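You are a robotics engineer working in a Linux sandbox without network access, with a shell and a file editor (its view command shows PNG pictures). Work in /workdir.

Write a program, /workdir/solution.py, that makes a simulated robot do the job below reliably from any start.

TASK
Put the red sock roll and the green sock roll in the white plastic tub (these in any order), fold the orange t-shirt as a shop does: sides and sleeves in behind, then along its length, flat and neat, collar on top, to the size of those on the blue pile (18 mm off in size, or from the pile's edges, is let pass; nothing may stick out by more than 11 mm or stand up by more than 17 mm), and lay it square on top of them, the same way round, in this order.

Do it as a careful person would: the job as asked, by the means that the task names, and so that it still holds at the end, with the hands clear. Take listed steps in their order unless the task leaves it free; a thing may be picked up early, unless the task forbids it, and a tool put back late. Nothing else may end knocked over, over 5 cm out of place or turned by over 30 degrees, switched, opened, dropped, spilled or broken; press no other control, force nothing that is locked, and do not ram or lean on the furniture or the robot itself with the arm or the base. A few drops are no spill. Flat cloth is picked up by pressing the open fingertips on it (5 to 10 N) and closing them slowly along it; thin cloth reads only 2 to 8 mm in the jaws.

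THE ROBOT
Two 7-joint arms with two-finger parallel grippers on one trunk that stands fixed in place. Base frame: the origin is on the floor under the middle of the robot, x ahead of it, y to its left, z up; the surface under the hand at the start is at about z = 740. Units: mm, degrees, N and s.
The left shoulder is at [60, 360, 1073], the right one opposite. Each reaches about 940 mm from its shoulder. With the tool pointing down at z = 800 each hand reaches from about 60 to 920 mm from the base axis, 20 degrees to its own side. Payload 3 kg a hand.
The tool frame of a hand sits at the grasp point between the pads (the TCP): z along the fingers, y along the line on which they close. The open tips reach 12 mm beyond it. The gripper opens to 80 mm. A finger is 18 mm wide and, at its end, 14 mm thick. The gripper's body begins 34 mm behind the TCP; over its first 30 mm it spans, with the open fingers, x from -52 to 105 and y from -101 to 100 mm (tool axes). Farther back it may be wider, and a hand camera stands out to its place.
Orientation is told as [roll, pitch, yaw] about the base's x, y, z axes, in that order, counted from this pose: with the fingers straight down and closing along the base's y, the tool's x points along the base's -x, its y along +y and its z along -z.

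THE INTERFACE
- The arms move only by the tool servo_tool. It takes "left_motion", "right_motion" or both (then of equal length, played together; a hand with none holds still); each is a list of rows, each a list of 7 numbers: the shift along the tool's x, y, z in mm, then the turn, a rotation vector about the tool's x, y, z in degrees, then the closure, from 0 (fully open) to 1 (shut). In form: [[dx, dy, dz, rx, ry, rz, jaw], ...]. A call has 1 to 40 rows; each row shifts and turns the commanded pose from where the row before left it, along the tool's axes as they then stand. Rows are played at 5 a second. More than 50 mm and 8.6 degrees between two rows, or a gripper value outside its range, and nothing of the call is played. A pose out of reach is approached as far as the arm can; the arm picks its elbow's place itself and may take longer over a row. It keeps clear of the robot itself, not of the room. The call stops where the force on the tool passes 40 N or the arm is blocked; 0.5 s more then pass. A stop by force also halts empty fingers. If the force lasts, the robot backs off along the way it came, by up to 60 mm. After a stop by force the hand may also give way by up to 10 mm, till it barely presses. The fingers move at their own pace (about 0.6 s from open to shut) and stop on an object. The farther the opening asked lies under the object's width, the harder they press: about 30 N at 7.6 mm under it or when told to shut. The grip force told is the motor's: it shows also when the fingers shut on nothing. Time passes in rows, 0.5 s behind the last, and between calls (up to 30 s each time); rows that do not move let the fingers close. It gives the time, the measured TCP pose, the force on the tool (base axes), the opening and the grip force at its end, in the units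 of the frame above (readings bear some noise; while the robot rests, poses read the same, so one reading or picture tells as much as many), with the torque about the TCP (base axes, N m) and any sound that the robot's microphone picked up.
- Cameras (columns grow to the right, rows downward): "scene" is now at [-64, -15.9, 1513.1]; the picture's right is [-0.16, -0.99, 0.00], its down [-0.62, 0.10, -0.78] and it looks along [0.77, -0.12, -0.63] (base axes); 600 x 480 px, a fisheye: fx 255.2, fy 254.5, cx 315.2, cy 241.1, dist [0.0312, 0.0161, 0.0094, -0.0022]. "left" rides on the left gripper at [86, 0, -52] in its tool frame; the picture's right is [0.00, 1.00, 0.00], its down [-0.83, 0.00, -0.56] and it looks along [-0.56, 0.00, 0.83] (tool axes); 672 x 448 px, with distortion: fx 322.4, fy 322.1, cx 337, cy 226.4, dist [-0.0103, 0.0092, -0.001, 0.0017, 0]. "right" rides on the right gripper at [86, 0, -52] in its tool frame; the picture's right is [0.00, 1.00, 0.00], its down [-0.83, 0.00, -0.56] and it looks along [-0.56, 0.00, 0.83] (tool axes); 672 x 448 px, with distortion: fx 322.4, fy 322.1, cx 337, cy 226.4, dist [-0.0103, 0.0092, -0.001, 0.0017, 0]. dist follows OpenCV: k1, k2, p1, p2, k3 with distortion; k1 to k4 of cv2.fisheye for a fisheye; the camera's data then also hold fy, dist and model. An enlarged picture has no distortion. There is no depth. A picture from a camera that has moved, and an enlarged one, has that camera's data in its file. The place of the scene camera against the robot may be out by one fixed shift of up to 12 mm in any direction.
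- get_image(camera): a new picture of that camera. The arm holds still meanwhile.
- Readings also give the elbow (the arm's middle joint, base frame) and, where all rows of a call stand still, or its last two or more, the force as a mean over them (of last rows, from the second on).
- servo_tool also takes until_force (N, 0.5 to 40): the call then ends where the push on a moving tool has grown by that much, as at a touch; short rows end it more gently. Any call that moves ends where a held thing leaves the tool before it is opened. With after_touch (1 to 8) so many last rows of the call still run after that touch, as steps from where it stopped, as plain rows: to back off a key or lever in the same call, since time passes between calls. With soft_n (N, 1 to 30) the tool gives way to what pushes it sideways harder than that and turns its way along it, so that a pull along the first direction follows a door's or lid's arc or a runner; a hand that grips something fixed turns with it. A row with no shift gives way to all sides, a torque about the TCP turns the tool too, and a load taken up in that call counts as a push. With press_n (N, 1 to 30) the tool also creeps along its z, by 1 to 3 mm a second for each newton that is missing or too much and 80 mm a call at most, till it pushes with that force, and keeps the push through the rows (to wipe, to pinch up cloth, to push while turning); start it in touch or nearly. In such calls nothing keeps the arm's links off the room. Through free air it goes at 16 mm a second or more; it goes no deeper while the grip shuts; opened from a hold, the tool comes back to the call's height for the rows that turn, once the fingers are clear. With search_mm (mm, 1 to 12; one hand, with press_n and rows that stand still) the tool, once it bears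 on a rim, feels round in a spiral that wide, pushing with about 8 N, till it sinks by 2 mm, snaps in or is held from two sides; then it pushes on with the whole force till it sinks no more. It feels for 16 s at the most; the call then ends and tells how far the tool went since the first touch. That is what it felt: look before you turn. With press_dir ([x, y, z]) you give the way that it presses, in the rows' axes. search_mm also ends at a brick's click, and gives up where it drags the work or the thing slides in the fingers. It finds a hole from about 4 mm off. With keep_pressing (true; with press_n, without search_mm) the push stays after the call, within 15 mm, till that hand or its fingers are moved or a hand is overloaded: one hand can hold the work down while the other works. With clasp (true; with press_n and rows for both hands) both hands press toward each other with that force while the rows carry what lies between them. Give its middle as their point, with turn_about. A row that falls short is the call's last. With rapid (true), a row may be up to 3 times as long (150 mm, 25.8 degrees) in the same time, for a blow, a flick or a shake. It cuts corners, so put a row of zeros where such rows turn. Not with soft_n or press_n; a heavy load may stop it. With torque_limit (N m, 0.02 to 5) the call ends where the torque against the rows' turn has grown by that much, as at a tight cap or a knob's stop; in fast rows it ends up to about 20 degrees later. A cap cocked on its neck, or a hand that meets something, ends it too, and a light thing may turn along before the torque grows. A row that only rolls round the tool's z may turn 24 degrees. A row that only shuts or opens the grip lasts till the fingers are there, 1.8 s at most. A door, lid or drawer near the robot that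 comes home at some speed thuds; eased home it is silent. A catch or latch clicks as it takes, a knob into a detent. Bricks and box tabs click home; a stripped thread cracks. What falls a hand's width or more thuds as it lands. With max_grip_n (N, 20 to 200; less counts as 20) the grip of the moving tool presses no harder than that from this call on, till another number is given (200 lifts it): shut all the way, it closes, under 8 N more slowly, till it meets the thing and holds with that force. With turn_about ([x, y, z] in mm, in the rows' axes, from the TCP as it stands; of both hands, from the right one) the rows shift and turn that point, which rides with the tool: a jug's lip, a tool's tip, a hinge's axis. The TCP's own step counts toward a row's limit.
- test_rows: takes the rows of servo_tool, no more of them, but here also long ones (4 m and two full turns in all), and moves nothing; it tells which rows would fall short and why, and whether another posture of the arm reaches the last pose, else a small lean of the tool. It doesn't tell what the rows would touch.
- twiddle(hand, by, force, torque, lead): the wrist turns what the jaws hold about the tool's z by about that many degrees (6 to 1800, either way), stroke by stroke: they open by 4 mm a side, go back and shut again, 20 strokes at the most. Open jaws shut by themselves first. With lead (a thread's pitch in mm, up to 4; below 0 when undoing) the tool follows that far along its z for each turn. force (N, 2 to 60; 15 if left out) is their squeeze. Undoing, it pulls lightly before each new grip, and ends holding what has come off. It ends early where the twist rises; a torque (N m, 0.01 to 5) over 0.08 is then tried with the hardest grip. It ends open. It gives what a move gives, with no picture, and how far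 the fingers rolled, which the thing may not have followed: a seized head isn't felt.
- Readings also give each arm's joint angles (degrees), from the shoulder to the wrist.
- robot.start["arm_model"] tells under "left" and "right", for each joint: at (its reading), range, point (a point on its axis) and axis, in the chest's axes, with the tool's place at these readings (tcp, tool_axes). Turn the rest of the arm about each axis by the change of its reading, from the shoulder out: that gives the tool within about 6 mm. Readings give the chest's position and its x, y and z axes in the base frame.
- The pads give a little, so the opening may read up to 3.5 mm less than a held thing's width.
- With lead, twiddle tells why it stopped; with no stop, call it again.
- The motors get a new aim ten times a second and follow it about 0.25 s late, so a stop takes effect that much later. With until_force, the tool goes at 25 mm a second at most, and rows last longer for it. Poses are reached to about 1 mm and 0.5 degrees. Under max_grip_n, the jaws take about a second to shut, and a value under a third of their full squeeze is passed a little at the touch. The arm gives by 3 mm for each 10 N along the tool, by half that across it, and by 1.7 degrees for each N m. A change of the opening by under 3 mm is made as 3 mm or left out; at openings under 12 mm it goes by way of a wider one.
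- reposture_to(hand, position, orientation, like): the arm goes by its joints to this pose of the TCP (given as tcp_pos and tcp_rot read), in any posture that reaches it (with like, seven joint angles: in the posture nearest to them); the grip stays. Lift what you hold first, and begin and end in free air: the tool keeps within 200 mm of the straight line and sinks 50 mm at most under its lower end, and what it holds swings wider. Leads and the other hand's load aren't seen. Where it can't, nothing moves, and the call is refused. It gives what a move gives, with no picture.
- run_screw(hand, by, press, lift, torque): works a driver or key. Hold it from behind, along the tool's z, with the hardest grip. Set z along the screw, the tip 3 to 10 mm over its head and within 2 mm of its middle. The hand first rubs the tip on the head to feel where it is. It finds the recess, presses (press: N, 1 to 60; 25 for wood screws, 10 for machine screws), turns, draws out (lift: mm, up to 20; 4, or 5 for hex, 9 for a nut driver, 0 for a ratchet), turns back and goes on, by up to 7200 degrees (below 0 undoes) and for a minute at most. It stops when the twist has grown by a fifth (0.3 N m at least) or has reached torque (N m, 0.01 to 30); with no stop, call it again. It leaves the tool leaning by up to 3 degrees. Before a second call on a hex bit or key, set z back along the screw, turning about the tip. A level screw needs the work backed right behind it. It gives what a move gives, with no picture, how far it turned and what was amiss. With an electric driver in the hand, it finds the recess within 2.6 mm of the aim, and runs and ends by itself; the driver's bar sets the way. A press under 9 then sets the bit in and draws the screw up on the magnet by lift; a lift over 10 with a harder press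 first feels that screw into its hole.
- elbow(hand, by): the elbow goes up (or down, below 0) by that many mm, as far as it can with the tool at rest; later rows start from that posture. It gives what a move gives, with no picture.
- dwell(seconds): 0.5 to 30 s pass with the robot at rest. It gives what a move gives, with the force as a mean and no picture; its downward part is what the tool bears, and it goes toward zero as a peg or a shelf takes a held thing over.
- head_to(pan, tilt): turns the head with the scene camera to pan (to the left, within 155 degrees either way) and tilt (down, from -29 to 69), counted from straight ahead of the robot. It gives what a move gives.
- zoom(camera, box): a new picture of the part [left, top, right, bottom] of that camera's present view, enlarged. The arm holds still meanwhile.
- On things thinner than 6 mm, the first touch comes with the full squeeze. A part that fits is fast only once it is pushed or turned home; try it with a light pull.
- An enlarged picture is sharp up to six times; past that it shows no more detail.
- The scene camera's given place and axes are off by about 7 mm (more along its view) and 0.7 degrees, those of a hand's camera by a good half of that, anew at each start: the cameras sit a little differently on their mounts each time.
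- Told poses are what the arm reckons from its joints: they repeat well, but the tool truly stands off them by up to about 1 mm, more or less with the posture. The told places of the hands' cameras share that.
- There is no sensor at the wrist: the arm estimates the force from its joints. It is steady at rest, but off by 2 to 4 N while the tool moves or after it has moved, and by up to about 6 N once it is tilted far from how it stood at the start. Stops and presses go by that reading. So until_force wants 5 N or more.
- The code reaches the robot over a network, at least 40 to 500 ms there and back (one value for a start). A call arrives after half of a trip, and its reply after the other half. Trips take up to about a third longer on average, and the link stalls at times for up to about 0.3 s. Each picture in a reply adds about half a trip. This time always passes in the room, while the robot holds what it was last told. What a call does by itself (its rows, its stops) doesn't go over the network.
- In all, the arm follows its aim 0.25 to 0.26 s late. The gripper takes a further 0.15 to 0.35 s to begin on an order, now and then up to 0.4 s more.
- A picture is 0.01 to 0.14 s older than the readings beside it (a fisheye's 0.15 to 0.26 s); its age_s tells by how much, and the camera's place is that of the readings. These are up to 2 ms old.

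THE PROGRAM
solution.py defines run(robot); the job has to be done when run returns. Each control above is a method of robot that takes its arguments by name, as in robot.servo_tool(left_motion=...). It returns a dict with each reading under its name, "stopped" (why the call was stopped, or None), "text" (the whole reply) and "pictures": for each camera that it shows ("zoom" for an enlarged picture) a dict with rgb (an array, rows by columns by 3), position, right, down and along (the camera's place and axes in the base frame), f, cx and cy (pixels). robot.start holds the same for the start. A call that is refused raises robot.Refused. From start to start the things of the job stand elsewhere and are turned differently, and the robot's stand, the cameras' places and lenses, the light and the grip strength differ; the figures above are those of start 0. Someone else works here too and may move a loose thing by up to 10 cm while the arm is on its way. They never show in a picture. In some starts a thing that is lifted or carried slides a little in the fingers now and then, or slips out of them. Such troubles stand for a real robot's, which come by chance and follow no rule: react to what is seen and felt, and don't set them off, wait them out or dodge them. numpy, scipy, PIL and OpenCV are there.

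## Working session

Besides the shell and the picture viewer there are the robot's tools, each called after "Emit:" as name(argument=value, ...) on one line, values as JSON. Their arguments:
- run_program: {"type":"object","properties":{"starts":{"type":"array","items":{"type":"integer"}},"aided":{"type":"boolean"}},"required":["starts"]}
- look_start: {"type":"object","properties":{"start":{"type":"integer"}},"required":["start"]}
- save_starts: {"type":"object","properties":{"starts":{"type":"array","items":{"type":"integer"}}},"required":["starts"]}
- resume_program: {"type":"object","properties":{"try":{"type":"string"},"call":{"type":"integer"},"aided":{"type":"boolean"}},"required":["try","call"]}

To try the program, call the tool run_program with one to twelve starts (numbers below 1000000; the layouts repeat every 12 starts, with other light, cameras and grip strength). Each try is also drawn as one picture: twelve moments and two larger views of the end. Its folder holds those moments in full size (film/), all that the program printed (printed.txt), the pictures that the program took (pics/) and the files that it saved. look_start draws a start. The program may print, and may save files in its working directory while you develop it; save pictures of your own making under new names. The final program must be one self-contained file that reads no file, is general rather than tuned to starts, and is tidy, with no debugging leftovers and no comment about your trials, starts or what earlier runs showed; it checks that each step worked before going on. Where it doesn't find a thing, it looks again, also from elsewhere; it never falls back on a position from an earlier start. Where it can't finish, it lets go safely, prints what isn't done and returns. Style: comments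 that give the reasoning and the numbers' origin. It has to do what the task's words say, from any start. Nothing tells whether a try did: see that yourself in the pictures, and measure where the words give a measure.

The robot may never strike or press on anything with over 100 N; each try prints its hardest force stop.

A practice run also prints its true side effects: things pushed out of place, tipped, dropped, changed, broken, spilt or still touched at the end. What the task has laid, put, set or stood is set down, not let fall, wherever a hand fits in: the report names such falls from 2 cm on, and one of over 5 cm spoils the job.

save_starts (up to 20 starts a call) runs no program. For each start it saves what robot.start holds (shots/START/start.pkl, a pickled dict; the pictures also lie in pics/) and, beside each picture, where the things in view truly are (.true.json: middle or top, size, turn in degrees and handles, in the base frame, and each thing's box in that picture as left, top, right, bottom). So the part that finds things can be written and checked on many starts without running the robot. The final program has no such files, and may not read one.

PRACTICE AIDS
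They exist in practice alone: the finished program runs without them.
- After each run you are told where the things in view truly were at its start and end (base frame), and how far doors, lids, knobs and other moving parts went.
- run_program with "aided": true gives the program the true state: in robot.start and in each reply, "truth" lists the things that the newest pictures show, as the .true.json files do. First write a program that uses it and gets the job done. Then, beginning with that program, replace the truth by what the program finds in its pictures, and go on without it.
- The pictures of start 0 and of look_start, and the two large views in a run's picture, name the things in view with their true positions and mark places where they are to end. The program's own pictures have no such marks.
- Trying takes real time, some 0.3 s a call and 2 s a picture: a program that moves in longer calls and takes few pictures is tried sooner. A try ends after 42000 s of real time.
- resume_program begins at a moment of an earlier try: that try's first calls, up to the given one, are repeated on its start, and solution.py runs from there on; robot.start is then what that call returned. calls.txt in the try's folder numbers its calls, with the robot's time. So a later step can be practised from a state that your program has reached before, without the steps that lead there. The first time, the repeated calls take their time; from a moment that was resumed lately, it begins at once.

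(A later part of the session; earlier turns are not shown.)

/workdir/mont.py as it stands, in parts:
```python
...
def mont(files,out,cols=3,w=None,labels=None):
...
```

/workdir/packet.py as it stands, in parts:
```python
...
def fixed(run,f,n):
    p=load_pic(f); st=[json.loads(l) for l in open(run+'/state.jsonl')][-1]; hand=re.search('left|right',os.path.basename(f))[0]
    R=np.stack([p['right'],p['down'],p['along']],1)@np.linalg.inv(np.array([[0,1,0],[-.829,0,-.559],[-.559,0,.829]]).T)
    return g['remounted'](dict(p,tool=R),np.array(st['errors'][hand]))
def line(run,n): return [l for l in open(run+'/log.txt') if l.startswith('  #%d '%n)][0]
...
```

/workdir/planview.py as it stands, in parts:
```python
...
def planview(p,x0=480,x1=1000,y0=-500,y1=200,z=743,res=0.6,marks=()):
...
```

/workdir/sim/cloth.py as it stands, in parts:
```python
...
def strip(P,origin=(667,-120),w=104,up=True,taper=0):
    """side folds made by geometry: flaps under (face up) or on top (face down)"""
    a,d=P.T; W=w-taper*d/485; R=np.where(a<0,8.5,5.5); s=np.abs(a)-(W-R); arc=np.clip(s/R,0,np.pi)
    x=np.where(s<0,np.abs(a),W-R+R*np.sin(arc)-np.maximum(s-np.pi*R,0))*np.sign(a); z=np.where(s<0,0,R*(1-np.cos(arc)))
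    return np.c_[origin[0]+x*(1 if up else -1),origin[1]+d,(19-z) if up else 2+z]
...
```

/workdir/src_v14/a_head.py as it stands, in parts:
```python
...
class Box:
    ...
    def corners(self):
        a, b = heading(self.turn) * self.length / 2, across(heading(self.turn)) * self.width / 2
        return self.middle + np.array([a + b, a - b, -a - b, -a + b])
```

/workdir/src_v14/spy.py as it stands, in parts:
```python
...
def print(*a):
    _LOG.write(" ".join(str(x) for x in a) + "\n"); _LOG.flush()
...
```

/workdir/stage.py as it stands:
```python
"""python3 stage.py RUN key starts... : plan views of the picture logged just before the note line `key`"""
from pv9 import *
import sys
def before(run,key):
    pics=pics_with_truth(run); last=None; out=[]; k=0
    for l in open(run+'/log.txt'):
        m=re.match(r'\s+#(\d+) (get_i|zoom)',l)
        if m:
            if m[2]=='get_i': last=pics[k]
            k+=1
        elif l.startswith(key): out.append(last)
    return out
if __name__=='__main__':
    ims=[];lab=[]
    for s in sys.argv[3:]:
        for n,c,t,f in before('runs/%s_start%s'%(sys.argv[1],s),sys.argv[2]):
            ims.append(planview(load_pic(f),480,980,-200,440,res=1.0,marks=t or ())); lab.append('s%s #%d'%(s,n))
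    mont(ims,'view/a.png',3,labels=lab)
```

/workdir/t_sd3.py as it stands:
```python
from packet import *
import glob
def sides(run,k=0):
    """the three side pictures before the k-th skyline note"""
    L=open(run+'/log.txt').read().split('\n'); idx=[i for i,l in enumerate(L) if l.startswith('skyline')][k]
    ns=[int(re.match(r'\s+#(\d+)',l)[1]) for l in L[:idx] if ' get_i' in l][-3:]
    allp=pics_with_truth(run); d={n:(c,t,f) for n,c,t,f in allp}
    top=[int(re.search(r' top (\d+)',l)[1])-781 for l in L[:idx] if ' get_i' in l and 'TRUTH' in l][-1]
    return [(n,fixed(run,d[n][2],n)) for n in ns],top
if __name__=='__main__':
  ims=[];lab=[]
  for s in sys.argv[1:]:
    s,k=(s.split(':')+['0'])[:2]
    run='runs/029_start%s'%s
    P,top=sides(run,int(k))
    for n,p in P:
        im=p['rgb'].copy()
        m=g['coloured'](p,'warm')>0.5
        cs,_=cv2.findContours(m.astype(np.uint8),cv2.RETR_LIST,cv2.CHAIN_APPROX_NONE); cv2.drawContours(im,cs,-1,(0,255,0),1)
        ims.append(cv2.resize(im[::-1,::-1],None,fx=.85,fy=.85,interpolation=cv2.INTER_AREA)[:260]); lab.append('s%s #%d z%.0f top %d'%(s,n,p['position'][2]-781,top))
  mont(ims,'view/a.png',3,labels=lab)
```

```bash
cd /workdir && cat > t_top.py <<'E'
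from packet import *
from t_sd3 import sides
ims=[];lab=[]
for s in sys.argv[1:]:
    run='runs/029_start%s'%s
    n,c,t,f=before(run,'stacked')[0]
    l=line(run,n); m=re.search(r'BLUE (\[.*?\]) (\S+)',l); c0=ast.literal_eval(m[1])
    im=planview(fixed(run,f,n),c0[0]-150,c0[0]+150,c0[1]-145,c0[1]+145,z=800,res=0.7)
    b=g['Box'](c0,float(m[2]),215,244,0).corners(); cv2.polylines(im,[np.c_[(c0[1]+145-b[:,1])/0.7,(c0[0]+150-b[:,0])/0.7].astype(np.int32)],True,(255,0,0),1)
    P,top=sides(run,0); sd=P[0][1]['rgb'][::-1,::-1][130:270,100:100+im.shape[1]]
    ims.append(np.vstack([im,sd])); lab.append('s%s top %d'%(s,top))
mont(ims,'view/a.png',4,labels=lab)
E
python3 t_top.py 12 14 15 17 33 34 35 32
```

```text
(no output)
```

View /workdir/view/a.png

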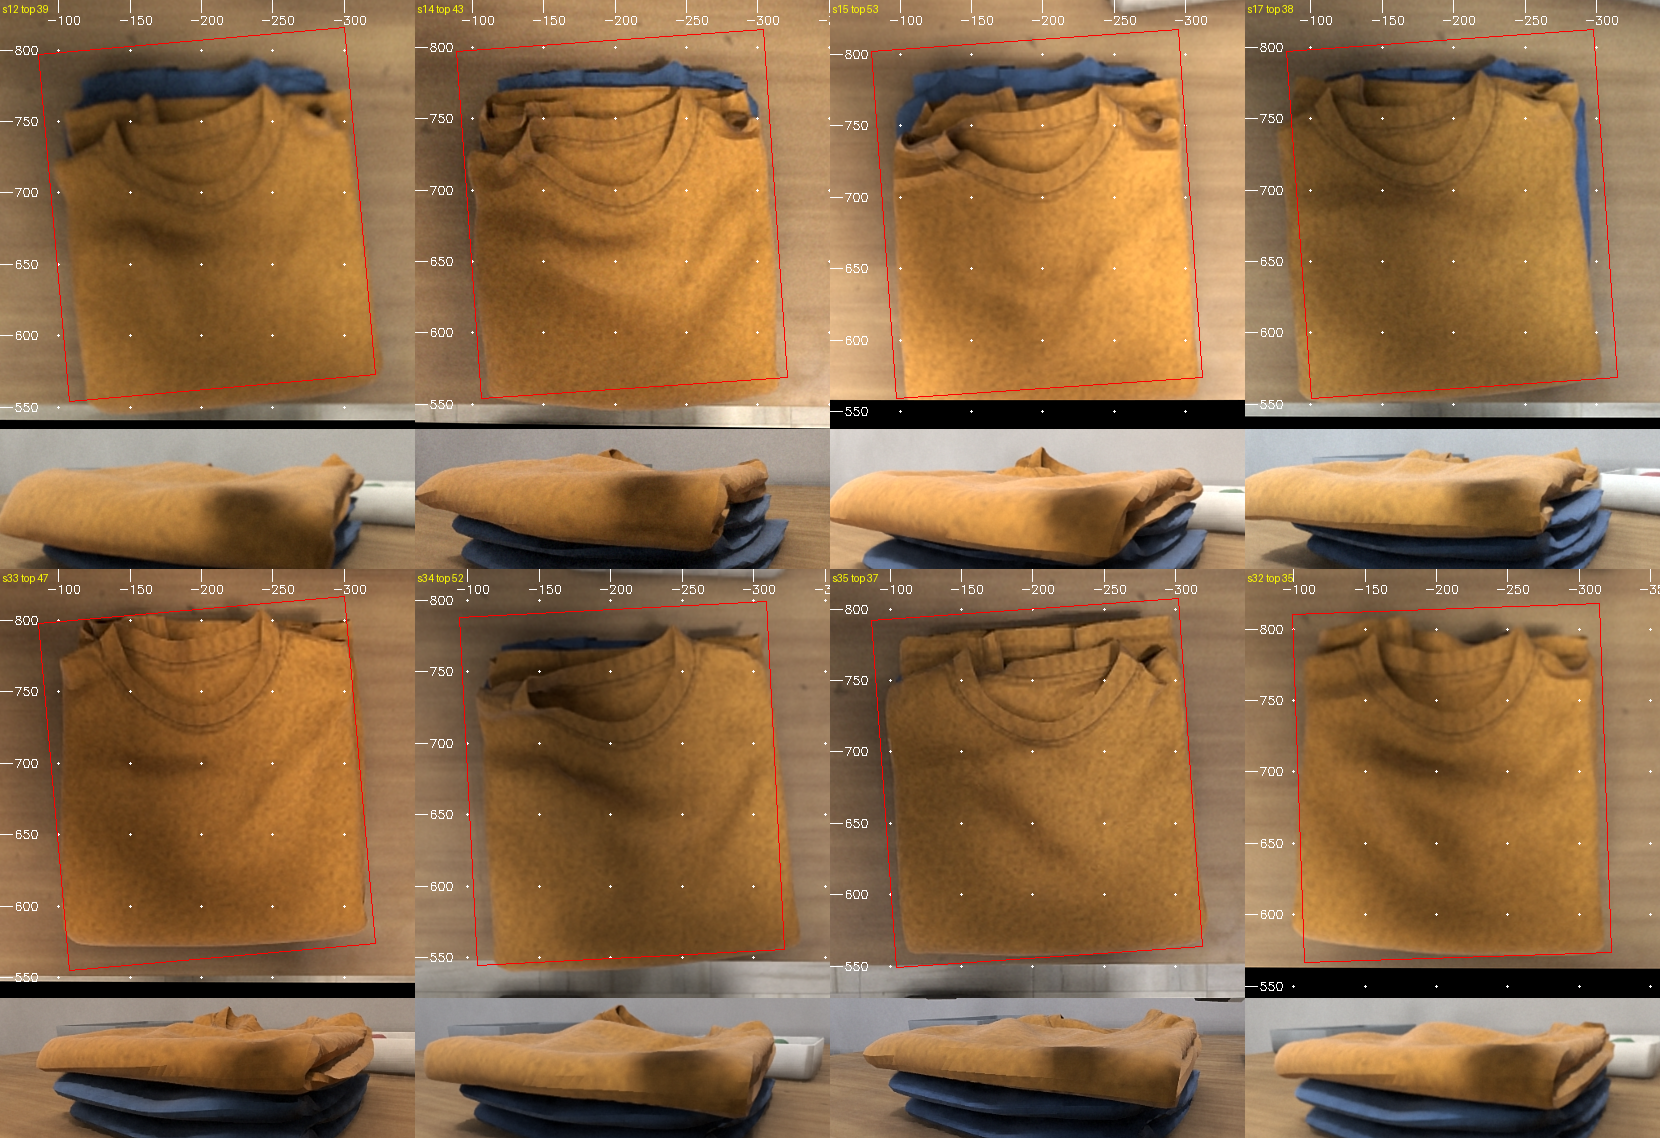

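```bash
cd /workdir && python3 - <<'E'
import re,glob
for d in sorted(glob.glob('/workdir/runs/027_start*')):
    out=[];on=False
    for l in open(d+'/log.txt'):
        if l.startswith('laying'): on=True; out.append('|LAY')
        if l.startswith(('let_go','DONE')): on=False
        if not on: continue
        if l.startswith('pat '): out.append(l.strip()[3:].replace(' ','').replace('.0',''))
        elif 'press_n' in l: out.append('p')
        m=re.search(r' top (\d+)',l)
        if m and 'get_i' in l and (not out or out[-1]!=int(m[1])-781): out.append(int(m[1])-781)
    print(d[-7:],' '.join(map(str,out))[:260])
E
for s in 34 15 35; do echo s$s; grep -B9 -A6 "^laying" runs/029_start$s/log.txt | grep -v -E "zoom|elbow|behind" | sed 's/TRUTH.*//; s/ e\[[^]]*\]//g; s/ q\[[^]]*\]//g' | cut -c1-190; done
```

```text
start24 |LAY 54
start25 
start26 |LAY 46 70[105,-82] p 39[-84,-59] p 34[-28,84] p 32[-88,3] p 45 48[103,-88] p 43[94,93] p 31[108,-34] p 31 77[-108,58] p 71[106,-78] p 31
start27 |LAY 41 46[106,-75] p 38[71,68] p 35[-54,71] p 31[-85,-86] p 39 63[103,-55] p 28
start28 |LAY 44 79[105,4] p 71[100,-94] p 40[-56,82] p 36[-92,36] p 39 72[98,-94] p 35[-40,-77] p 33[-75,-60] p 32[-12,88] p 38 69[105,-92] p 38
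start29 |LAY 40 78[105,28] p 57[94,-94] p 37[-53,67] p 37[71,91] p 36 52[104,-92] p 41[106,53] p 36[-78,91] p 36[-60,-49] p 33 76[107,18] p 51[104,-93] p 32 |LAY 43 44[-18,25] p 41[-56,-27] p 38[-94,-71] p 37[-62,71]
start30 |LAY 37 36[9,28] p 33[-91,-67] p 33[-41,90] p 32[70,-86] p 31 54[107,-47] p 32[-75,-95] p 30
start31 
start32 |LAY 41 |LAY 41 68[103,4] p 36[-54,67] p 36[90,58] p 35[-8,92] p 33 64[108,-9] p 33[-69,93] p 32[-77,-71] p 30 61[106,-33] p 31
start33 |LAY 65 74[107,22] p 70[-106,-93] p 68[105,-40] p 58[45,45] p 34 71[-106,-92] p 70[106,-22] p 34[-52,73] p 33[61,-55] p 33 76[104,30] p 71[-106,-92] p 32
start34 |LAY 39 79[-104,-91] p 79[106,-42] p 39 79[-103,-92] p 77[106,-40] p 43[54,94] p 32[-67,90] p 33 65[106,65] p 29
start35 |LAY 32 75[105,91] p 71[106,-52] p 33[-57,85] p 28 70[108,-54] p 28 71[106,-53] p 28
s34
  #159 servo t=386.3(+2.1) w=4972 8r  L[577  31 765][  3 -27  -6] w54.1 F[1 1 2] R[761  37 764][  -3    9 -171] w53.8 F[ 0 -1  1] 
  #160 servo t=390.3(+4.0) w=5217 8r press_n L[582  32 761][  3 -28  -5] w5.0 F[ 1  4 11] R[762  39 760][  -3    9 -171] w7.0 F[0 0 9] 
  #161 servo t=392.2(+1.9) w=5352 6r  L[582  84 841][  0 -28 -16] w4.8 F[2 0 0] R[759  53 841][  0   8 179] w6.7 F[-2 -1 -1] 
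  #162 get_i t=392.2(+0.0) w=5356 left 
  #163 get_i t=392.2(+0.0) w=5364 right 
laying 125.258 -128.096 198.354 53.854 53.854
  #164 servo t=397.0(+4.8) w=5623 19r  L[ 518 -137 1012][  0 -28 -92] w4.2 F[-1  1 -2] R[ 528 -316 1014][  0   9 102] w6.6 F[-2  0 -2] 
  #166 servo t=407.4(+10.4) w=6069 24r  L[ 765 -116  924][ -2 -43 -92] w56.5 F[-2  0 -1] R[ 778 -298  925][ 19   6 102] w55.7 F[-1  1 -1] 
  #167 servo t=408.8(+1.4) w=6082 4r  L[764  14 926][ -2 -43 -92] w56.5 F[-1 -1 -2] R[ 779 -428  926][ 19   5 102] w55.7 F[0 0 1] 
  #168 repos t=411.9(+3.1) w=6091 left [ 500  540 1042][0 0 0] 
  #169 repos t=415.0(+3.1) w=6100 right [ 500 -540 1042][0 0 0] 
s15
  #154 servo t=400.8(+2.8) w=5193 9r  L[549  44 764][  3 -27  -7] w52.0 F[-1  0  0] R[729  44 762][  -3    0 -172] w52.0 F[0 0 1] 
  #155 servo t=405.3(+4.5) w=5476 8r press_n L[555  44 760][  3 -27  -6] w5.8 F[ 0 -1  9] R[730  46 760][  -3    0 -172] w7.6 F[0 2 7] 
  #156 servo t=407.7(+2.4) w=5616 6r  L[557  96 840][  0 -27 -17] w4.6 F[ 2 -1  0] R[728  62 842][  0   0 177] w7.2 F[ 0  1 -1] 
  #157 get_i t=407.7(+0.0) w=5634 left 
  #158 get_i t=407.7(+0.0) w=5655 right 
laying 121.959 -126.75 194.709 34.209 34.209
  #159 servo t=413.2(+5.5) w=5871 17r  L[ 537 -125 1008][  0 -28 -91] w4.2 F[1 0 0] R[ 551 -300 1009][  0   0 102] w7.0 F[ 0  0 -2] 
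  #161 servo t=424.0(+10.8) w=6317 23r  L[ 761 -104  926][ -5 -40 -90] w56.2 F[0 0 0] R[ 776 -278  927][ 18  -2 102] w56.3 F[ 1  1 -1] 
  #162 servo t=425.7(+1.7) w=6321 4r  L[761  26 925][ -5 -40 -90] w56.2 F[0 0 0] R[ 776 -408  926][ 18  -2 102] w56.3 F[1 0 1] 
  #163 repos t=429.0(+3.3) w=6328 left [ 500  540 1042][0 0 0] 
  #164 repos t=432.4(+3.4) w=6335 right [ 500 -540 1042][0 0 0] 
s35
  #147 servo t=355.8(+2.6) w=5007 9r  L[567  37 763][  3 -27  -7] w52.2 F[ 1 -2  0] R[749  35 764][  -3    5 -173] w52.2 F[ 0  1 -2] 
  #148 servo t=360.1(+4.3) w=5297 8r press_n L[572  36 758][  3 -27  -7] w4.4 F[ 1 -1 10] R[751  38 760][  -4    5 -173] w7.4 F[-1  2  8] 
  #149 servo t=362.6(+2.5) w=5456 6r  L[574  89 841][  0 -28 -17] w4.1 F[ 1 -1 -1] R[749  51 840][  0   5 177] w6.7 F[ 0  0 -2] 
  #150 get_i t=362.6(+0.0) w=5461 left 
  #151 get_i t=362.6(+0.0) w=5471 right 
laying 121.137 -128.809 195.946 51.446 51.446
  #152 servo t=367.9(+5.3) w=5714 18r  L[ 527 -128 1010][  0 -28 -92] w3.7 F[ 0  1 -1] R[ 536 -305 1010][ -1   5 101] w6.7 F[ 0  2 -2] 
  #154 servo t=374.2(+6.3) w=5963 23r  L[ 769 -108  924][ -2 -42 -92] w55.9 F[1 1 1] R[ 784 -289  927][ 16   2 102] w55.9 F[-3  2 -2] 
  #155 servo t=375.6(+1.4) w=5967 4r  L[769  22 924][ -1 -42 -92] w55.9 F[1 1 0] R[ 783 -418  927][ 16   2 102] w55.9 F[-2  2 -2] 
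  #156 repos t=378.8(+3.2) w=5977 left [ 500  540 1042][0 0 0] 
  #157 repos t=381.8(+3.0) w=5986 right [ 500 -540 1043][0 0 0] 
```

```bash
cd /workdir && cat > t_pk3.py <<'E'
from packet import *
ims=[];lab=[]
for s in sys.argv[1:]:
    run='runs/029_start%s'%s
    n,c,t,f=before(run,'packet')[0]
    im=planview(fixed(run,f,n),520,790,-40,260,z=752,res=0.75)
    L=open(run+'/log.txt').read().split('\n'); i=[k for k,l in enumerate(L) if l.startswith('packet')][0]
    for l in L[i:]:
        if l.startswith('laying'): break
        if 'press_n' in l:
            for m in re.finditer(r'([LR])\[ *(-?\d+) +(-?\d+) +(-?\d+)\]\[ *(-?\d+) +(-?\d+) +(-?\d+)\] w([\d.]+)',l):
                x,y=int(m[2]),int(m[3]); cv2.line(im,(int((260-y-27)/.75),int((790-x)/.75)),(int((260-y+27)/.75),int((790-x)/.75)),(255,255,255),1); cv2.putText(im,m[1]+m[8],(int((260-y)/.75),int((790-x)/.75)-4),0,.45,(255,255,255))
    ims.append(im); lab.append('s%s'%s)
mont(ims,'view/a.png',4,labels=lab)
E
python3 t_pk3.py 12 14 15 17 33 34 35 32
```

```text
(no output)
```

View /workdir/view/a.png

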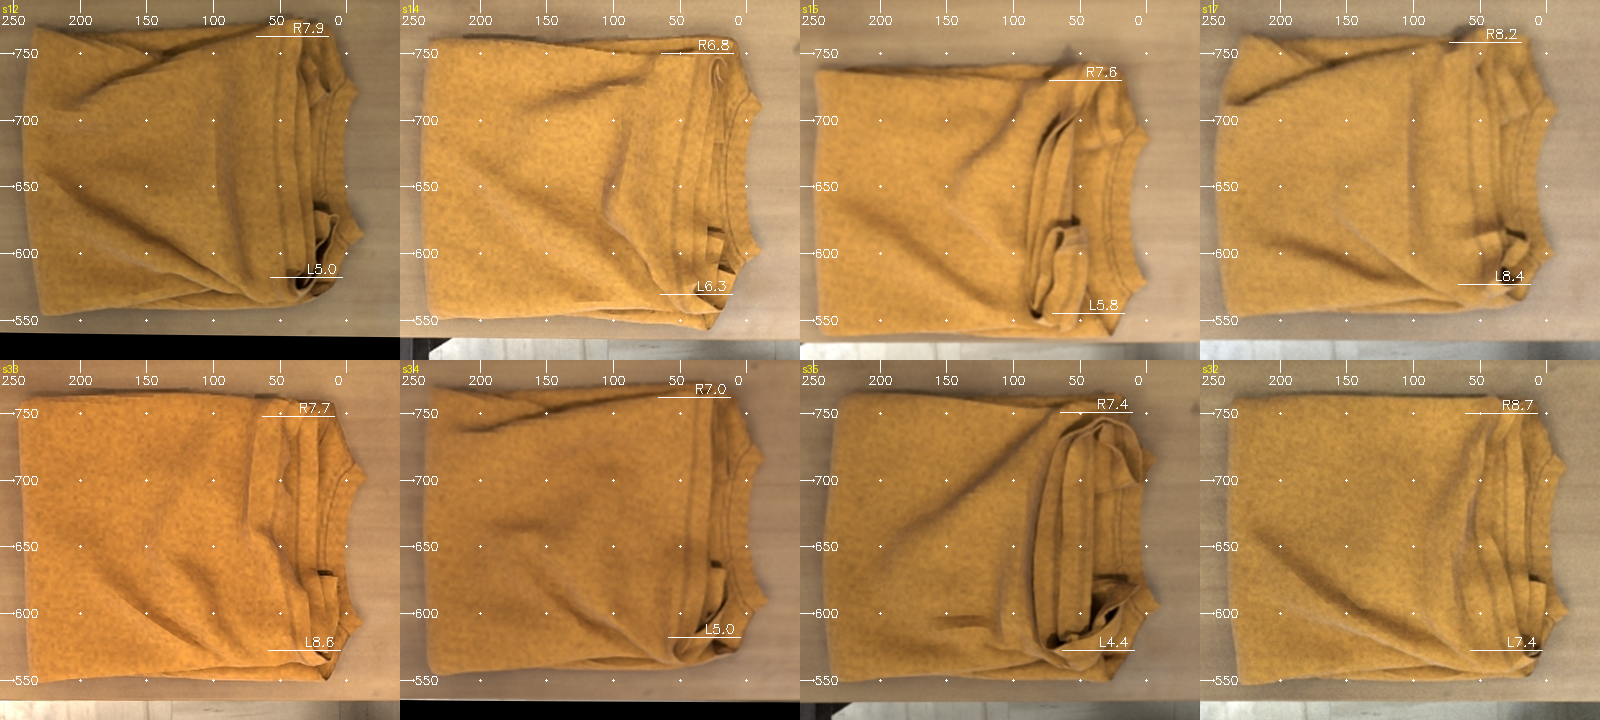

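```bash
cd /workdir && wc -l src/*.py && cat src/j_run.py && cat src/i_fold.py
```

```text
    76 src/a_head.py
   198 src/b_arms.py
   117 src/base0.py
   248 src/c_vision.py
   169 src/d_cell.py
   137 src/e_socks.py
   152 src/f_outline.py
   114 src/g_cloth.py
   232 src/h_open.py
   324 src/i_fold.py
   109 src/j_run.py
    64 src/spy.py
     1 src/starts.py
     3 src/state.py
    16 src/x1.py
    49 src/x10.py
    47 src/x11.py
    23 src/x12.py
    37 src/x13.py
    29 src/x14.py
    50 src/x15.py
    78 src/x16.py
    38 src/x17.py
    56 src/x18.py
    61 src/x19.py
    19 src/x2.py
   114 src/x20.py
    57 src/x21.py
    24 src/x22.py
    54 src/x23.py
    26 src/x24.py
    36 src/x3.py
    58 src/x4.py
    32 src/x5.py
    43 src/x6.py
    45 src/x7.py
    47 src/x8.py
    74 src/x9.py
  3057 total


# ---------------------------------------------------------------- the job

ATTEMPTS = 3


def take_off_pile(cell):
    """If the shirt lies on the pile, trail it onto the table to the left. Hung from a corner of its fold, it comes undone."""
    pile = cell.boxes["pile"]
    for _ in range(3):
        try:
            points = look(cell, "right", pile.middle[1], pile.top + 10).points
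        except Trouble:
            return
        points = points[pile.gap(points) < -28]
        if len(points) * GRID ** 2 < 1000:
            return
        spot = points[np.argmax(points @ heading(pile.turn + 135))]
        pinch(cell, plies=2, right=pinch_pose(cell, "right", spot, pile.turn + 90, slack=40.0, level=pile.top))
        last = holding("right", 640, 240, 90)
        carry(cell, {"right": changed(cell.arms.at("right"), z=TABLE + 470), "left": cell.parked("left")},
              holding("right", 690, -20, 450), holding("right", 690, 0, 380), last, *release(last))


def fold_onto_pile(cell, leeway):
    """One attempt, from the shirt lying anyhow. Its measures may be off by the leeway beyond what the task lets pass."""
    if "basket" in cell.home:
        take_off_pile(cell)
    else:
        empty_basket(cell)
    make_room(cell)
    fold_near_side(cell, *open_out(cell))
    collar = fold_in_half(cell, leeway)
    check_packet(*see_packet(cell, collar)[:2], leeway + 9)       # the collar still stands out past the hem
    bring_pile(cell, collar)
    turn_onto_pile(cell, collar)


def tidy_stack(cell, leeway):
    """Square and flatten the shirt on the pile, and push that back to its place."""
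    check_stack(cell, leeway + 4)                                 # patting moves the edges a little
    for aside in (68.0, -68.0):                                   # the sides bulge where they go round the fold
        pat(cell, -72.0, aside)
    pat_flat(cell, 32.0, 32.0, 33.0, 34.0, 36.0)
    check_stack(cell, 0.0)
    cell.move_pile("full pile", cell.home["pile"], 30.0)
    pat_flat(cell, 35.0, 36.0)
    check_stack(cell, 3.0)                                        # the hidden pile's place is now less sure


def stack_shirt(cell):
    for left in reversed(range(ATTEMPTS)):
        leeway = 0.0 if left else 20.0        # with no attempt left, a fold that is roughly right is better than none
        try:
            fold_onto_pile(cell, leeway)
            try:
                return tidy_stack(cell, leeway)
            except Trouble as trouble:        # a second go at tidying risks less than folding anew
                print("The shirt is tidied again:", trouble)
                cell.rest()
                return tidy_stack(cell, leeway)
        except Trouble as trouble:
            if not left:
                raise
            print("The shirt is taken up again:", trouble)
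            let_go(cell)


def put_back(cell):
    """Return what was pushed aside. The task lets 50 mm and 30 degrees pass."""
    def astray(name):
        box, home = cell.boxes[name], cell.home.get(name, cell.boxes[name])
        return np.linalg.norm(box.middle - home.middle) > 38 or abs(wrap(box.turn - home.turn)) > 20

    if astray("basket"):
        cell.move_basket(cell.home["basket"], 28.0)
    if astray("pile"):
        cell.move_pile("full pile", cell.home["pile"], 30.0)
    for name in ("basket", "pile"):
        if astray(name):
            raise Trouble("the %s is out of place" % name)


def check_socks(cell):
    if len(socks_in_tub(cell, over_tub(cell, "right", OPEN))) < len(SOCKS):
        put_socks_away(cell)


def run(robot):
    cell = Cell(robot)
    try:
        cell.survey()
    except Trouble as trouble:
        print("Nothing is done:", trouble)
        return
    for step, undone in ((put_socks_away, "The sock rolls are not both in the tub"),
                         (stack_shirt, "The shirt does not lie neatly folded on the pile"),
                         (put_back, "What was pushed aside is not all back"),
                         (check_socks, "The sock rolls are not both seen in the tub at the end")):
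        try:
            step(cell)
            cell.rest()
        except (Trouble, Lost, robot.Refused) as trouble:
            print("%s: %s" % (undone, trouble))
            try:
                let_go(cell)
            except Trouble:
                cell.arms.go({h: changed(cell.arms.at(h), opening=OPEN) for h in HANDS})


# ---------------------------------------------------------------- folding
# The shirt lies face down along the table, collar to the right, with its far side folded in.
# The near side is folded in too, then the hem is laid on the shoulders, so the sleeves stay flat.
# Held by both corners of its open end, the packet cannot come undone: it is turned over onto the pile.

WIDTH = PILE_SIZE[1] - 4                      # of the strip, which spreads a little when it is doubled
CREASES = WIDTH - 10                          # from fold to fold; their rounds add the rest
INSET = 18.0                                  # the near fold lies this far inside the table's edge
LOOP = 9.0                                    # cloth that goes into the round of a fold
SIDE_PINCH, SIDE_DEPTH = 30.0, 12.0           # an edge is pinched with one finger just outside of it
SIDE_HEIGHT, HEM_HEIGHT = 28.0, 34.0          # the tips let go this high, just clear of the layers below
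HEM_PINCH = 36.0                              # wide enough for the hem and the side that is folded on it
HEM_SHORT = 35.0                              # of the collar's tips; the last pinch slides the hem on by about that
# The task lets 18 mm pass in size and place, and 11 mm stick out. A picture measures them to about 2 mm.
SIZE_PLAY, STICK_OUT = 19.0, 12.0

# From the arm model, for two hands one behind the other: the least distance at which the arms pass each
# other; by the hand that is the far one, its turn and the near one's turn and lean; postures with elbows out.
APART = 178.0
STANCE = {"left": (0.0, 0.0, 20.0), "right": (8.0, -6.0, 27.0)}
FAR_POSTURE, NEAR_POSTURE = [10, 40, 10, 88, -20, 40, -160], [0, 10, 0, 145, -25, -5, 25]
CANT = 3.0                                    # brings one finger down to the table while the other is on the cloth


def fold_near_side(cell, sight, top, hem):
    """Draw the shirt in by its near cuff and hem corner, and lay that side over.

    Each hand gathers the edge into a ridge that runs along the fold, which unfolds when it is let go.
    """
    span = (60.0, LENGTH - 20)
    fold = top.at(np.c_[sight.edge(top, 1, *span), span])
    lie = Lie(fold[0], bearing(fold[1] - fold[0]))
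    grips = {"right": top.at((SIDE_DEPTH + 4 - CUFF[0][0], CUFF[0][1] + 3)), "left": hem.at((SIDE_DEPTH - HALF_WIDTH, LENGTH - 11))}
    for grip in grips.values():               # the outer finger has to come down on the table
        grip[0] = max(grip[0], cell.front + 5 + SIDE_PINCH / 2)
    aside, down = (dict(zip(grips, v)) for v in lie.pattern(list(grips.values())).T)
    flap = {h: -aside[h] - SIDE_PINCH / 2 - CREASES for h in HANDS}   # from the fold to the inner finger
    note("far fold", top.pattern(fold[0]), hem.pattern(fold[1]), lie, flap["right"], flap["left"], grips["right"])
    if not (110 < flap["right"] < 185 and 30 < flap["left"] < 95):
        raise Trouble("the far side is not folded as it should be")
    pinch(cell, plies=2, **{h: pinch_pose(cell, h, grips[h], lie.turn - 180 * (h == "left"), SIDE_PINCH) for h in HANDS})
    held = {h: cell.arms.at(h) for h in HANDS}

    def at(share, rise, speed):
        return {**{h: pose((cell.front + INSET - flap[h] + share * (2 * flap[h] - LOOP), cell.hem - 11 - down["left"] + down[h]),
                           TABLE + 14 + (SIDE_HEIGHT - 14) * share + rise * (flap[h] - 18), p[3] + 90 - lie.turn, SHUT) for h, p in held.items()}, "speed": speed}

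    # The arc stays a tenth inside the circle about the fold, so that the rest of the shirt is not pulled.
    end = canted(at(1, 0, 18), heading(0))
    carry(cell, {h: changed(p, z=TABLE + 14) for h, p in held.items()}, at(0, 0, 26), at(0.12, 0.55, 30), at(0.5, 0.85, 30),
          canted(at(0.85, 0.55, 30), heading(0), 0.5), end, *lay_off(end, heading(0)))


def pinch_end(cell, far, lie, sides, edge, opening):
    """Pinch both corners of an end of the folded shirt, the hand far behind the other.

    The outer fingers come down that far down the lie. Returns the poses, and how much cloth lies between
    there and the inner fingers. The arms pass each other only with their cameras turned away from each
    other, if the far hand leans no more than its reach needs and the near one leans back.
    """
    arms, inward = cell.arms, -np.sign(edge)
    asides = np.mean(sides) + np.array([0.5, -0.5]) * max(APART, sides[1] - sides[0] - 36)
    asides += np.clip(cell.front + 14 - lie.at((asides[1], edge))[0], 0.0, 10.0)      # the near fingers need the table under them
    grips = {}
    for hand, aside, turn, least in zip((far, OTHER[far]), asides, STANCE[far], (0.0, STANCE[far][2])):
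        spot = lie.at((aside, edge + inward * opening / 2))
        turn += lie.turn - 90
        # A leaning finger touches with its rear corner.
        poses = [touching(pose(spot + min(tilt, 8) * heading(turn), TABLE, turn - 180 * SIDE[hand] * (hand == far), opening,
                               inward * CANT * across(heading(turn)) + tilt * heading(turn))) for tilt in np.arange(least, 36.0)]
        grips[hand] = next((p for p in poses if wrist_distance(hand, p) <= WRIST_REACH - 7), poses[-1])
    ready = {h: changed(p, xy=p[:2] + (0, 150 * SIDE[h]), z=CLEAR + 60) for h, p in grips.items()}
    for hand in sorted(HANDS, key=lambda h: -SIDE[h] * ready[h][1]):
        arms.reposture(hand, ready[hand], FAR_POSTURE if hand == far else NEAR_POSTURE)
    arms.must(ready)
    arms.raise_elbows()
    used = pinch(cell, **grips)
    held = {h: arms.at(h) for h in HANDS}
    # A repeated pinch opens wider to both sides, and finds the cloth already drawn in somewhat.
    return ({h: changed(p, lean=p[4:6] - inward * CANT * heading(lie.turn)) for h, p in held.items()},
            {h: opening + 0.8 * (used[h] - opening) for h in HANDS})


def lengthwise(sight):
    """The box round a folded shirt that lies along the table, and a lie at its middle."""
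    box = box_round(sight.points, TABLE).turned_like(90.0)
    return box, Lie(box.middle, box.turn)


def shifted(held, before, after, places, **leg):
    """A leg that takes hands, held on a lie before, to places (aside, down, z) on the lie after, turned with it."""
    turn = after.turn - before.turn
    return {**{h: pose(after.at(places[h][:2]), places[h][2], p[3] + turn, SHUT, p[4] * heading(turn) + p[5] * across(heading(turn)))
               for h, p in held.items()}, **leg}


def see_collar(cell, guess, sides_in_view):
    """The lie of the strip's collar end, which the far hand's camera sees past the hem that it holds."""
    sight = Sight(cell.picture("left"), TABLE + 4, cell.front - 20)
    aside, down = guess.pattern(sight.points).T
    tips = np.sort(np.where(np.abs(aside) < 80, down, np.inf))[3] - GRID
    band = aside[(down > tips + 40) & (down < tips + 70) & (np.abs(aside) < 135)]
    if abs(tips) > 150 or (sides_in_view and len(band) < 100):
        raise Trouble("the collar is out of sight")
    return Lie(guess.at((np.percentile(band, [0.5, 99.5]).mean() if sides_in_view else 0.0, tips)), guess.turn)


def fold_in_half(cell, leeway):
    """Take the hem and lay it on the shoulders."""
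    sight = look(cell, "left", cell.hem - 150, TABLE + 8)
    box, lie = lengthwise(sight)
    near, far = (sight.edge(lie, side, -200.0, 220.0) for side in (-1, 1))
    note("strip", box, near, far, far - near, [sight.ends(lie, aside)[1] for aside in range(-80, 81, 20)])
    if (far - near).min() < WIDTH - 30 - leeway or box.width > WIDTH + 30 + leeway or abs(box.length - LENGTH) > 22 + leeway:
        raise Trouble("the sides are not folded as they should be")
    hem = np.median([sight.ends(lie, aside)[1] for aside in range(-80, 81, 20)])
    held, bites = pinch_end(cell, "left", lie, (near[1], far[1]), hem + 2, HEM_PINCH)
    asides = {h: lie.pattern(p[:2])[0] - (near[1] + far[1]) / 2 for h, p in held.items()}
    deeper = {h: bites[h] - HEM_PINCH for h in HANDS}

    def at(collar, back, height, speed):
        # The cloth in a pinch unfolds forward when it is let go, so a deeper one ends farther back.
        # While the strip hangs from it, it stays lower instead, or the strip would swing round.
        hung = min(back / 120, 1.0)
        return shifted(held, lie, collar, {h: (asides[h], HEM_SHORT + HEM_PINCH - 2 + back + (1 - hung) * deeper[h],
                                               TABLE + height - hung * deeper[h]) for h in HANDS}, speed=speed)

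    # Lifted high and to the left, the hem draws the strip along, which makes room for the pile.
    collar = Lie((cell.front + INSET + WIDTH / 2 - 2, -5.0), 90.0)
    first = {**{h: changed(p, z=TABLE + 30) for h, p in held.items()}, "speed": 16}
    held["right"][4] = min(held["right"][4] + 5, 32.0)    # higher up, the near hand needs more lean to pass the far arm
    # On a low arch the stiff strip would push its own collar along.
    carry(cell, first, at(collar, 281, 100, 34), at(collar, 291, 200, 34), at(collar, 206, 205, 38), at(collar, 115, 178, 38))
    collar = see_collar(cell, collar, True)
    note("collar", collar)
    carry(cell, at(collar, 45, 115, 34))
    collar = see_collar(cell, collar, False)
    note("collar", collar)
    forward = -heading(collar.turn)
    end = canted(at(collar, 0, HEM_HEIGHT, 18), forward)
    carry(cell, canted(at(collar, 10, 66, 26), forward, 0.55), end, *lay_off(end, forward))
    cell.rest()
    return collar


def check_packet(sight, box, leeway):
    """The folded shirt has the pile's size, and nothing sticks out of it."""
    sides = sight.sides(box)
    usual = np.median(sides, axis=1)
    out, notch = (np.array([box.length, box.width] * 2) / 2 - usual).max(), (usual - sides.min(1)).max()
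    note("neat", box, usual[0] + usual[2], usual[1] + usual[3], out, notch)
    if np.abs(np.subtract((box.length, box.width), PILE_SIZE)).max() > SIZE_PLAY + leeway:
        raise Trouble("the shirt is not folded to the pile's size")
    # The neck is a notch of 18 mm, and the shoulders slope by more.
    if out > STICK_OUT + leeway or notch > 26 + leeway:
        raise Trouble("the folded shirt's edges are not straight")


def see_packet(cell, collar):
    sight = Sight(cell.view_down("left", collar.at((0.0, 70.0)), TABLE + 40), TABLE + 12, cell.front - 20)
    return sight, *lengthwise(sight)


# ---------------------------------------------------------------- stacking

ROOM = 90.0                                   # between the pile and the packet's open end, for the hands
END_PINCH, END_FROM = 54.0, 21.0              # from a shoulder's edge to well onto the hem, to catch all layers
END_HEIGHT = 29.0                             # above the pile, just clear of the packet's lower half
# The packet is laid a little short: letting go may drag it on, and only its fold can be pushed.
# It settles some mm to the right of where the hands take it.
LAY_ON, LAY_LEFT = -4.0, 3.0
PAT_FORCE = 20.0                              # lowers a bulge by 6 to 12 mm for good
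HIGHEST = 21.0 + 17.0                         # a folded shirt's thickness, and what the task lets stand up


def bring_pile(cell, collar):
    """Push the pile to within the left hand's reach, but leave room for the hands at the packet's open end."""
    cell.travel(left=cell.parked("left"))
    pile = cell.find("pile", "right")
    goal = pile.moved((min(pile.middle[0], cell.front + 155), collar.origin[1] - ROOM - pile.width / 2), 3.0)
    cell.move_pile("pile", goal, 16.0)
    picture = cell.view_down("right", cell.boxes["pile"].middle, pile.top + 40)
    pile = cell.find("pile", "right", picture)
    ends = [collar_at(picture, pile.top, pile.moved(pile.middle, pile.turn + turn)) for turn in (0, 180)]
    note("pile", pile, goal, *ends)
    if ends[1] > ends[0]:
        print("The shirt will not lie the same way round: the pile's collars point toward the robot.")
    cell.rest()


def left_behind(cell, hand, lie, spot):
    """Whether the hand's camera sees cloth on the table just outside of the spot that it has lifted."""
    picture = cell.picture(hand)
    flat = lie.at(lie.pattern(spot) + np.mgrid[-6:37:3.0, -22:0:3.0].reshape(2, -1).T * (SIDE[hand], 1))
    columns, rows = project(picture, np.c_[flat, np.full(len(flat), TABLE + 3)])
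    share = map_coordinates(coloured(picture, "orange"), [rows, columns], order=1).mean()
    note("behind", share)
    return share > 0.15


def turn_onto_pile(cell, collar):
    """Take the packet by the corners of its open end, and turn it over onto the pile."""
    for deeper in (0.0, 14.0, None):
        if deeper is None:
            raise Trouble("the shoulders do not come up with the hem")
        sight, box, lie = see_packet(cell, collar)
        near, far = (sight.edge(lie, side, -90.0, 90.0) for side in (-1, 1))
        note("packet", box, near, far, far - near, [sight.ends(lie, a) for a in (-85, -57, 0, 57, 85)], lie.pattern(collar.origin))
        tips = lie.pattern(collar.origin)[1] if not deeper else min(sight.ends(lie, aside)[0] for aside in (-57, 57)) - 3
        held, bites = pinch_end(cell, "right", lie, (near[0], far[0]), tips + END_FROM, END_PINCH + deeper)
        middle = lie.at(((near[0] + far[0]) / 2, np.mean([lie.pattern(p[:2])[1] for p in held.values()])))
        asides = {h: Lie(middle, lie.turn).pattern(p[:2])[0] for h, p in held.items()}

        def lifted(xy, turned, height, speed):
            return shifted(held, lie, Lie(xy, lie.turn - turned), {h: (asides[h], 0.0, TABLE + height) for h in HANDS}, speed=speed)

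        # The hands begin to turn as they rise, since the arms would meet higher up.
        onward = heading(lie.turn)
        carry(cell, {**{h: changed(p, z=TABLE + 25) for h, p in held.items()}, "speed": 14}, lifted(middle + 34 * onward, 11, 95, 26))
        if not any([left_behind(cell, h, lie, held[h][:2]) for h in HANDS]):
            break
        back = canted(lifted(middle + (END_PINCH / 2 + 10) * onward, 0, HEM_HEIGHT, 20), -onward, 0.6)
        carry(cell, back, *lay_off(back, -onward))
        cell.rest()
    pile = cell.boxes["pile"]
    goal = Lie(pile.middle, pile.turn)
    fold = np.median([sight.ends(lie, aside)[1] for aside in range(-80, 81, 20)])
    reaches = {h: fold - (tips + END_FROM + bites[h]) for h in HANDS}      # from the fold to the inner fingers
    hang = np.mean(list(reaches.values())) + 20
    ends = {h: reaches[h] - PILE_SIZE[0] / 2 + LAY_ON for h in HANDS}
    top = pile.top - TABLE + hang + 22
    note("laying", fold, tips, hang, ends["left"], ends["right"])

    def laying(back, height, speed):
        places = {h: (asides[h] - LAY_LEFT, ends[h] - back * hang, pile.top + max(height * hang, END_HEIGHT)) for h in HANDS}
        return canted(shifted(held, lie, goal, places, speed=speed), heading(goal.turn), 1 - height)

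    # The fold comes down 20 mm short of its place, and is drawn there while the hands still bear most of the weight.
    # The rest of the way is that of a hanging chain that is laid down without sliding.
    carry(cell, lifted(middle + 25 * onward, 33, 170, 32), lifted(middle - 10 * onward, 55, top, 32),
          lifted(goal.at((0.0, -box.length / 2 - 20)), lie.turn - goal.turn, top, 30))
    end = laying(0, 0, 18)
    carry(cell, laying(1.04, 0.97, 20), laying(0.74, 0.86, 30), laying(0.41, 0.65, 30), laying(0.2, 0.43, 30), laying(0.065, 0.24, 24),
          end, *lay_off(end, heading(goal.turn)))
    cell.rest()


def see_stack(cell):
    """A sight of the shirt on the pile, its box, and the pile's box.

    The shirt hides most of the pile, which is taken to have moved just as far as its bare parts ask.
    """
    pile = cell.boxes["pile"]
    picture = cell.view_down("right", pile.middle, pile.top + 40)
    blue = coloured(picture, "blue")
    cloth = np.maximum(blue, cv2.dilate(coloured(picture, "orange"), np.ones((5, 5))))
    bare = points_of(opened((plan(picture, pile.top - 5, blue) > 0.5) & (plan(picture, TABLE + 10, cloth) > 0.5), 3))
    bare = bare[pile.gap(bare) < 130]
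    if len(bare) > 20:
        rim = cv2.convexHull(bare.astype(np.float32))[:, 0]
        by = least_squares(lambda k: np.r_[np.maximum(pile.moved(pile.middle + k[:2], pile.turn + k[2]).gap(rim), 0), k * (0.15, 0.15, 0.4)], np.zeros(3)).x
        pile = cell.boxes["pile"] = pile.moved(pile.middle + by[:2], pile.turn + by[2])
    sight = Sight(picture, pile.top + 14, 0.0)
    box = box_round(sight.points, pile.top).turned_like(pile.turn)
    note("stacked", box, pile, len(bare))
    return sight, box, pile


def check_stack(cell, leeway):
    """The folded shirt lies square on the pile, with its collar on top and at the far end."""
    sight, box, pile = see_stack(cell)
    check_packet(sight, box, leeway)
    beyond = sight.sides(pile).max(1) - np.tile(PILE_SIZE, 2) / 2
    note("square", beyond, box.turn - pile.turn, collar_at(sight.picture, sight.z, box))
    if np.abs(beyond).max() > SIZE_PLAY + leeway or abs(box.turn - pile.turn) > 7 + leeway / 2:
        raise Trouble("the shirt does not lie square on the pile")
    if collar_at(sight.picture, sight.z, box) < FRONT_SEAM and not leeway:
        raise Trouble("the collar does not lie on top")


def pat(cell, along, aside):
    """Press the shut fingers straight down on the shirt, that far from the pile's middle. Any stroke would drag it."""
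    arms, pile = cell.arms, cell.boxes["pile"]
    along, aside = np.clip((along, aside), (-95, -82), (106, 82))         # nearer to a closed edge, it would be squeezed out
    above = pose(Lie(pile.middle, pile.turn).at((-aside, along)), pile.top + 80, pile.turn, SHUT)
    arms.must({"right": changed(arms.at("right"), z=above[2])}, {"right": above}, {"right": changed(above, z=pile.top + 50), "speed": 30})
    arms.go({"right": changed(above, z=pile.top + 20), "speed": 14})
    arms.go({"right": arms.at("right"), "rows": 6}, press_n=PAT_FORCE)
    arms.must({"right": changed(above, z=pile.top + 45), "speed": 14}, {"right": above})


def standing_up(cell, limit):
    """Up to three spots (along, aside) at which the shirt stands higher above the pile than the limit."""
    pile, pictures = cell.boxes["pile"], []
    for turn in pile.turn + np.array([-25.0, 0.0, 25.0]):
        p = pose(pile.middle - 175 * heading(turn), 0.0, turn, OPEN, LEAN * heading(turn))
        camera = tcp(p) + tool_axes(p) @ (CAMERA + cell.errors["right"][:3])
        cell.arms.go({"right": changed(p, z=pile.top + limit - camera[2])})
        pictures.append(cell.picture("right"))
    spots, heights = skyline(pictures, Box(pile.middle, pile.turn, *np.add(PILE_SIZE, 14), pile.top))
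    # Behind what stands up, the cloth might be higher still without being seen. So the steepest line of sight counts.
    steep = (heights - limit) / np.linalg.norm(spots - pictures[1]["position"][:2], axis=1)
    spots, found = np.transpose(pile.local(spots)), []
    note("skyline", limit, heights.max(), heights[np.argmax(steep)], spots[np.argmax(steep)])
    while steep.max() > 0 and len(found) < 3:
        near = np.linalg.norm((spots - spots[np.argmax(steep)]) / (90, 45), axis=1) < 1
        found.append(spots[near & (steep > 0.8 * steep.max())].mean(0))
        steep[near] = 0.0
    return found


def pat_flat(cell, *limits):
    """Pat down what stands higher than each limit in turn, until one is kept."""
    for limit in limits:
        spots = standing_up(cell, limit)
        if not spots:
            return
        for spot in spots:
            note("pat", spot)
            pat(cell, *spot)
    if standing_up(cell, HIGHEST):
        raise Trouble("a part of the folded shirt stands up")
```

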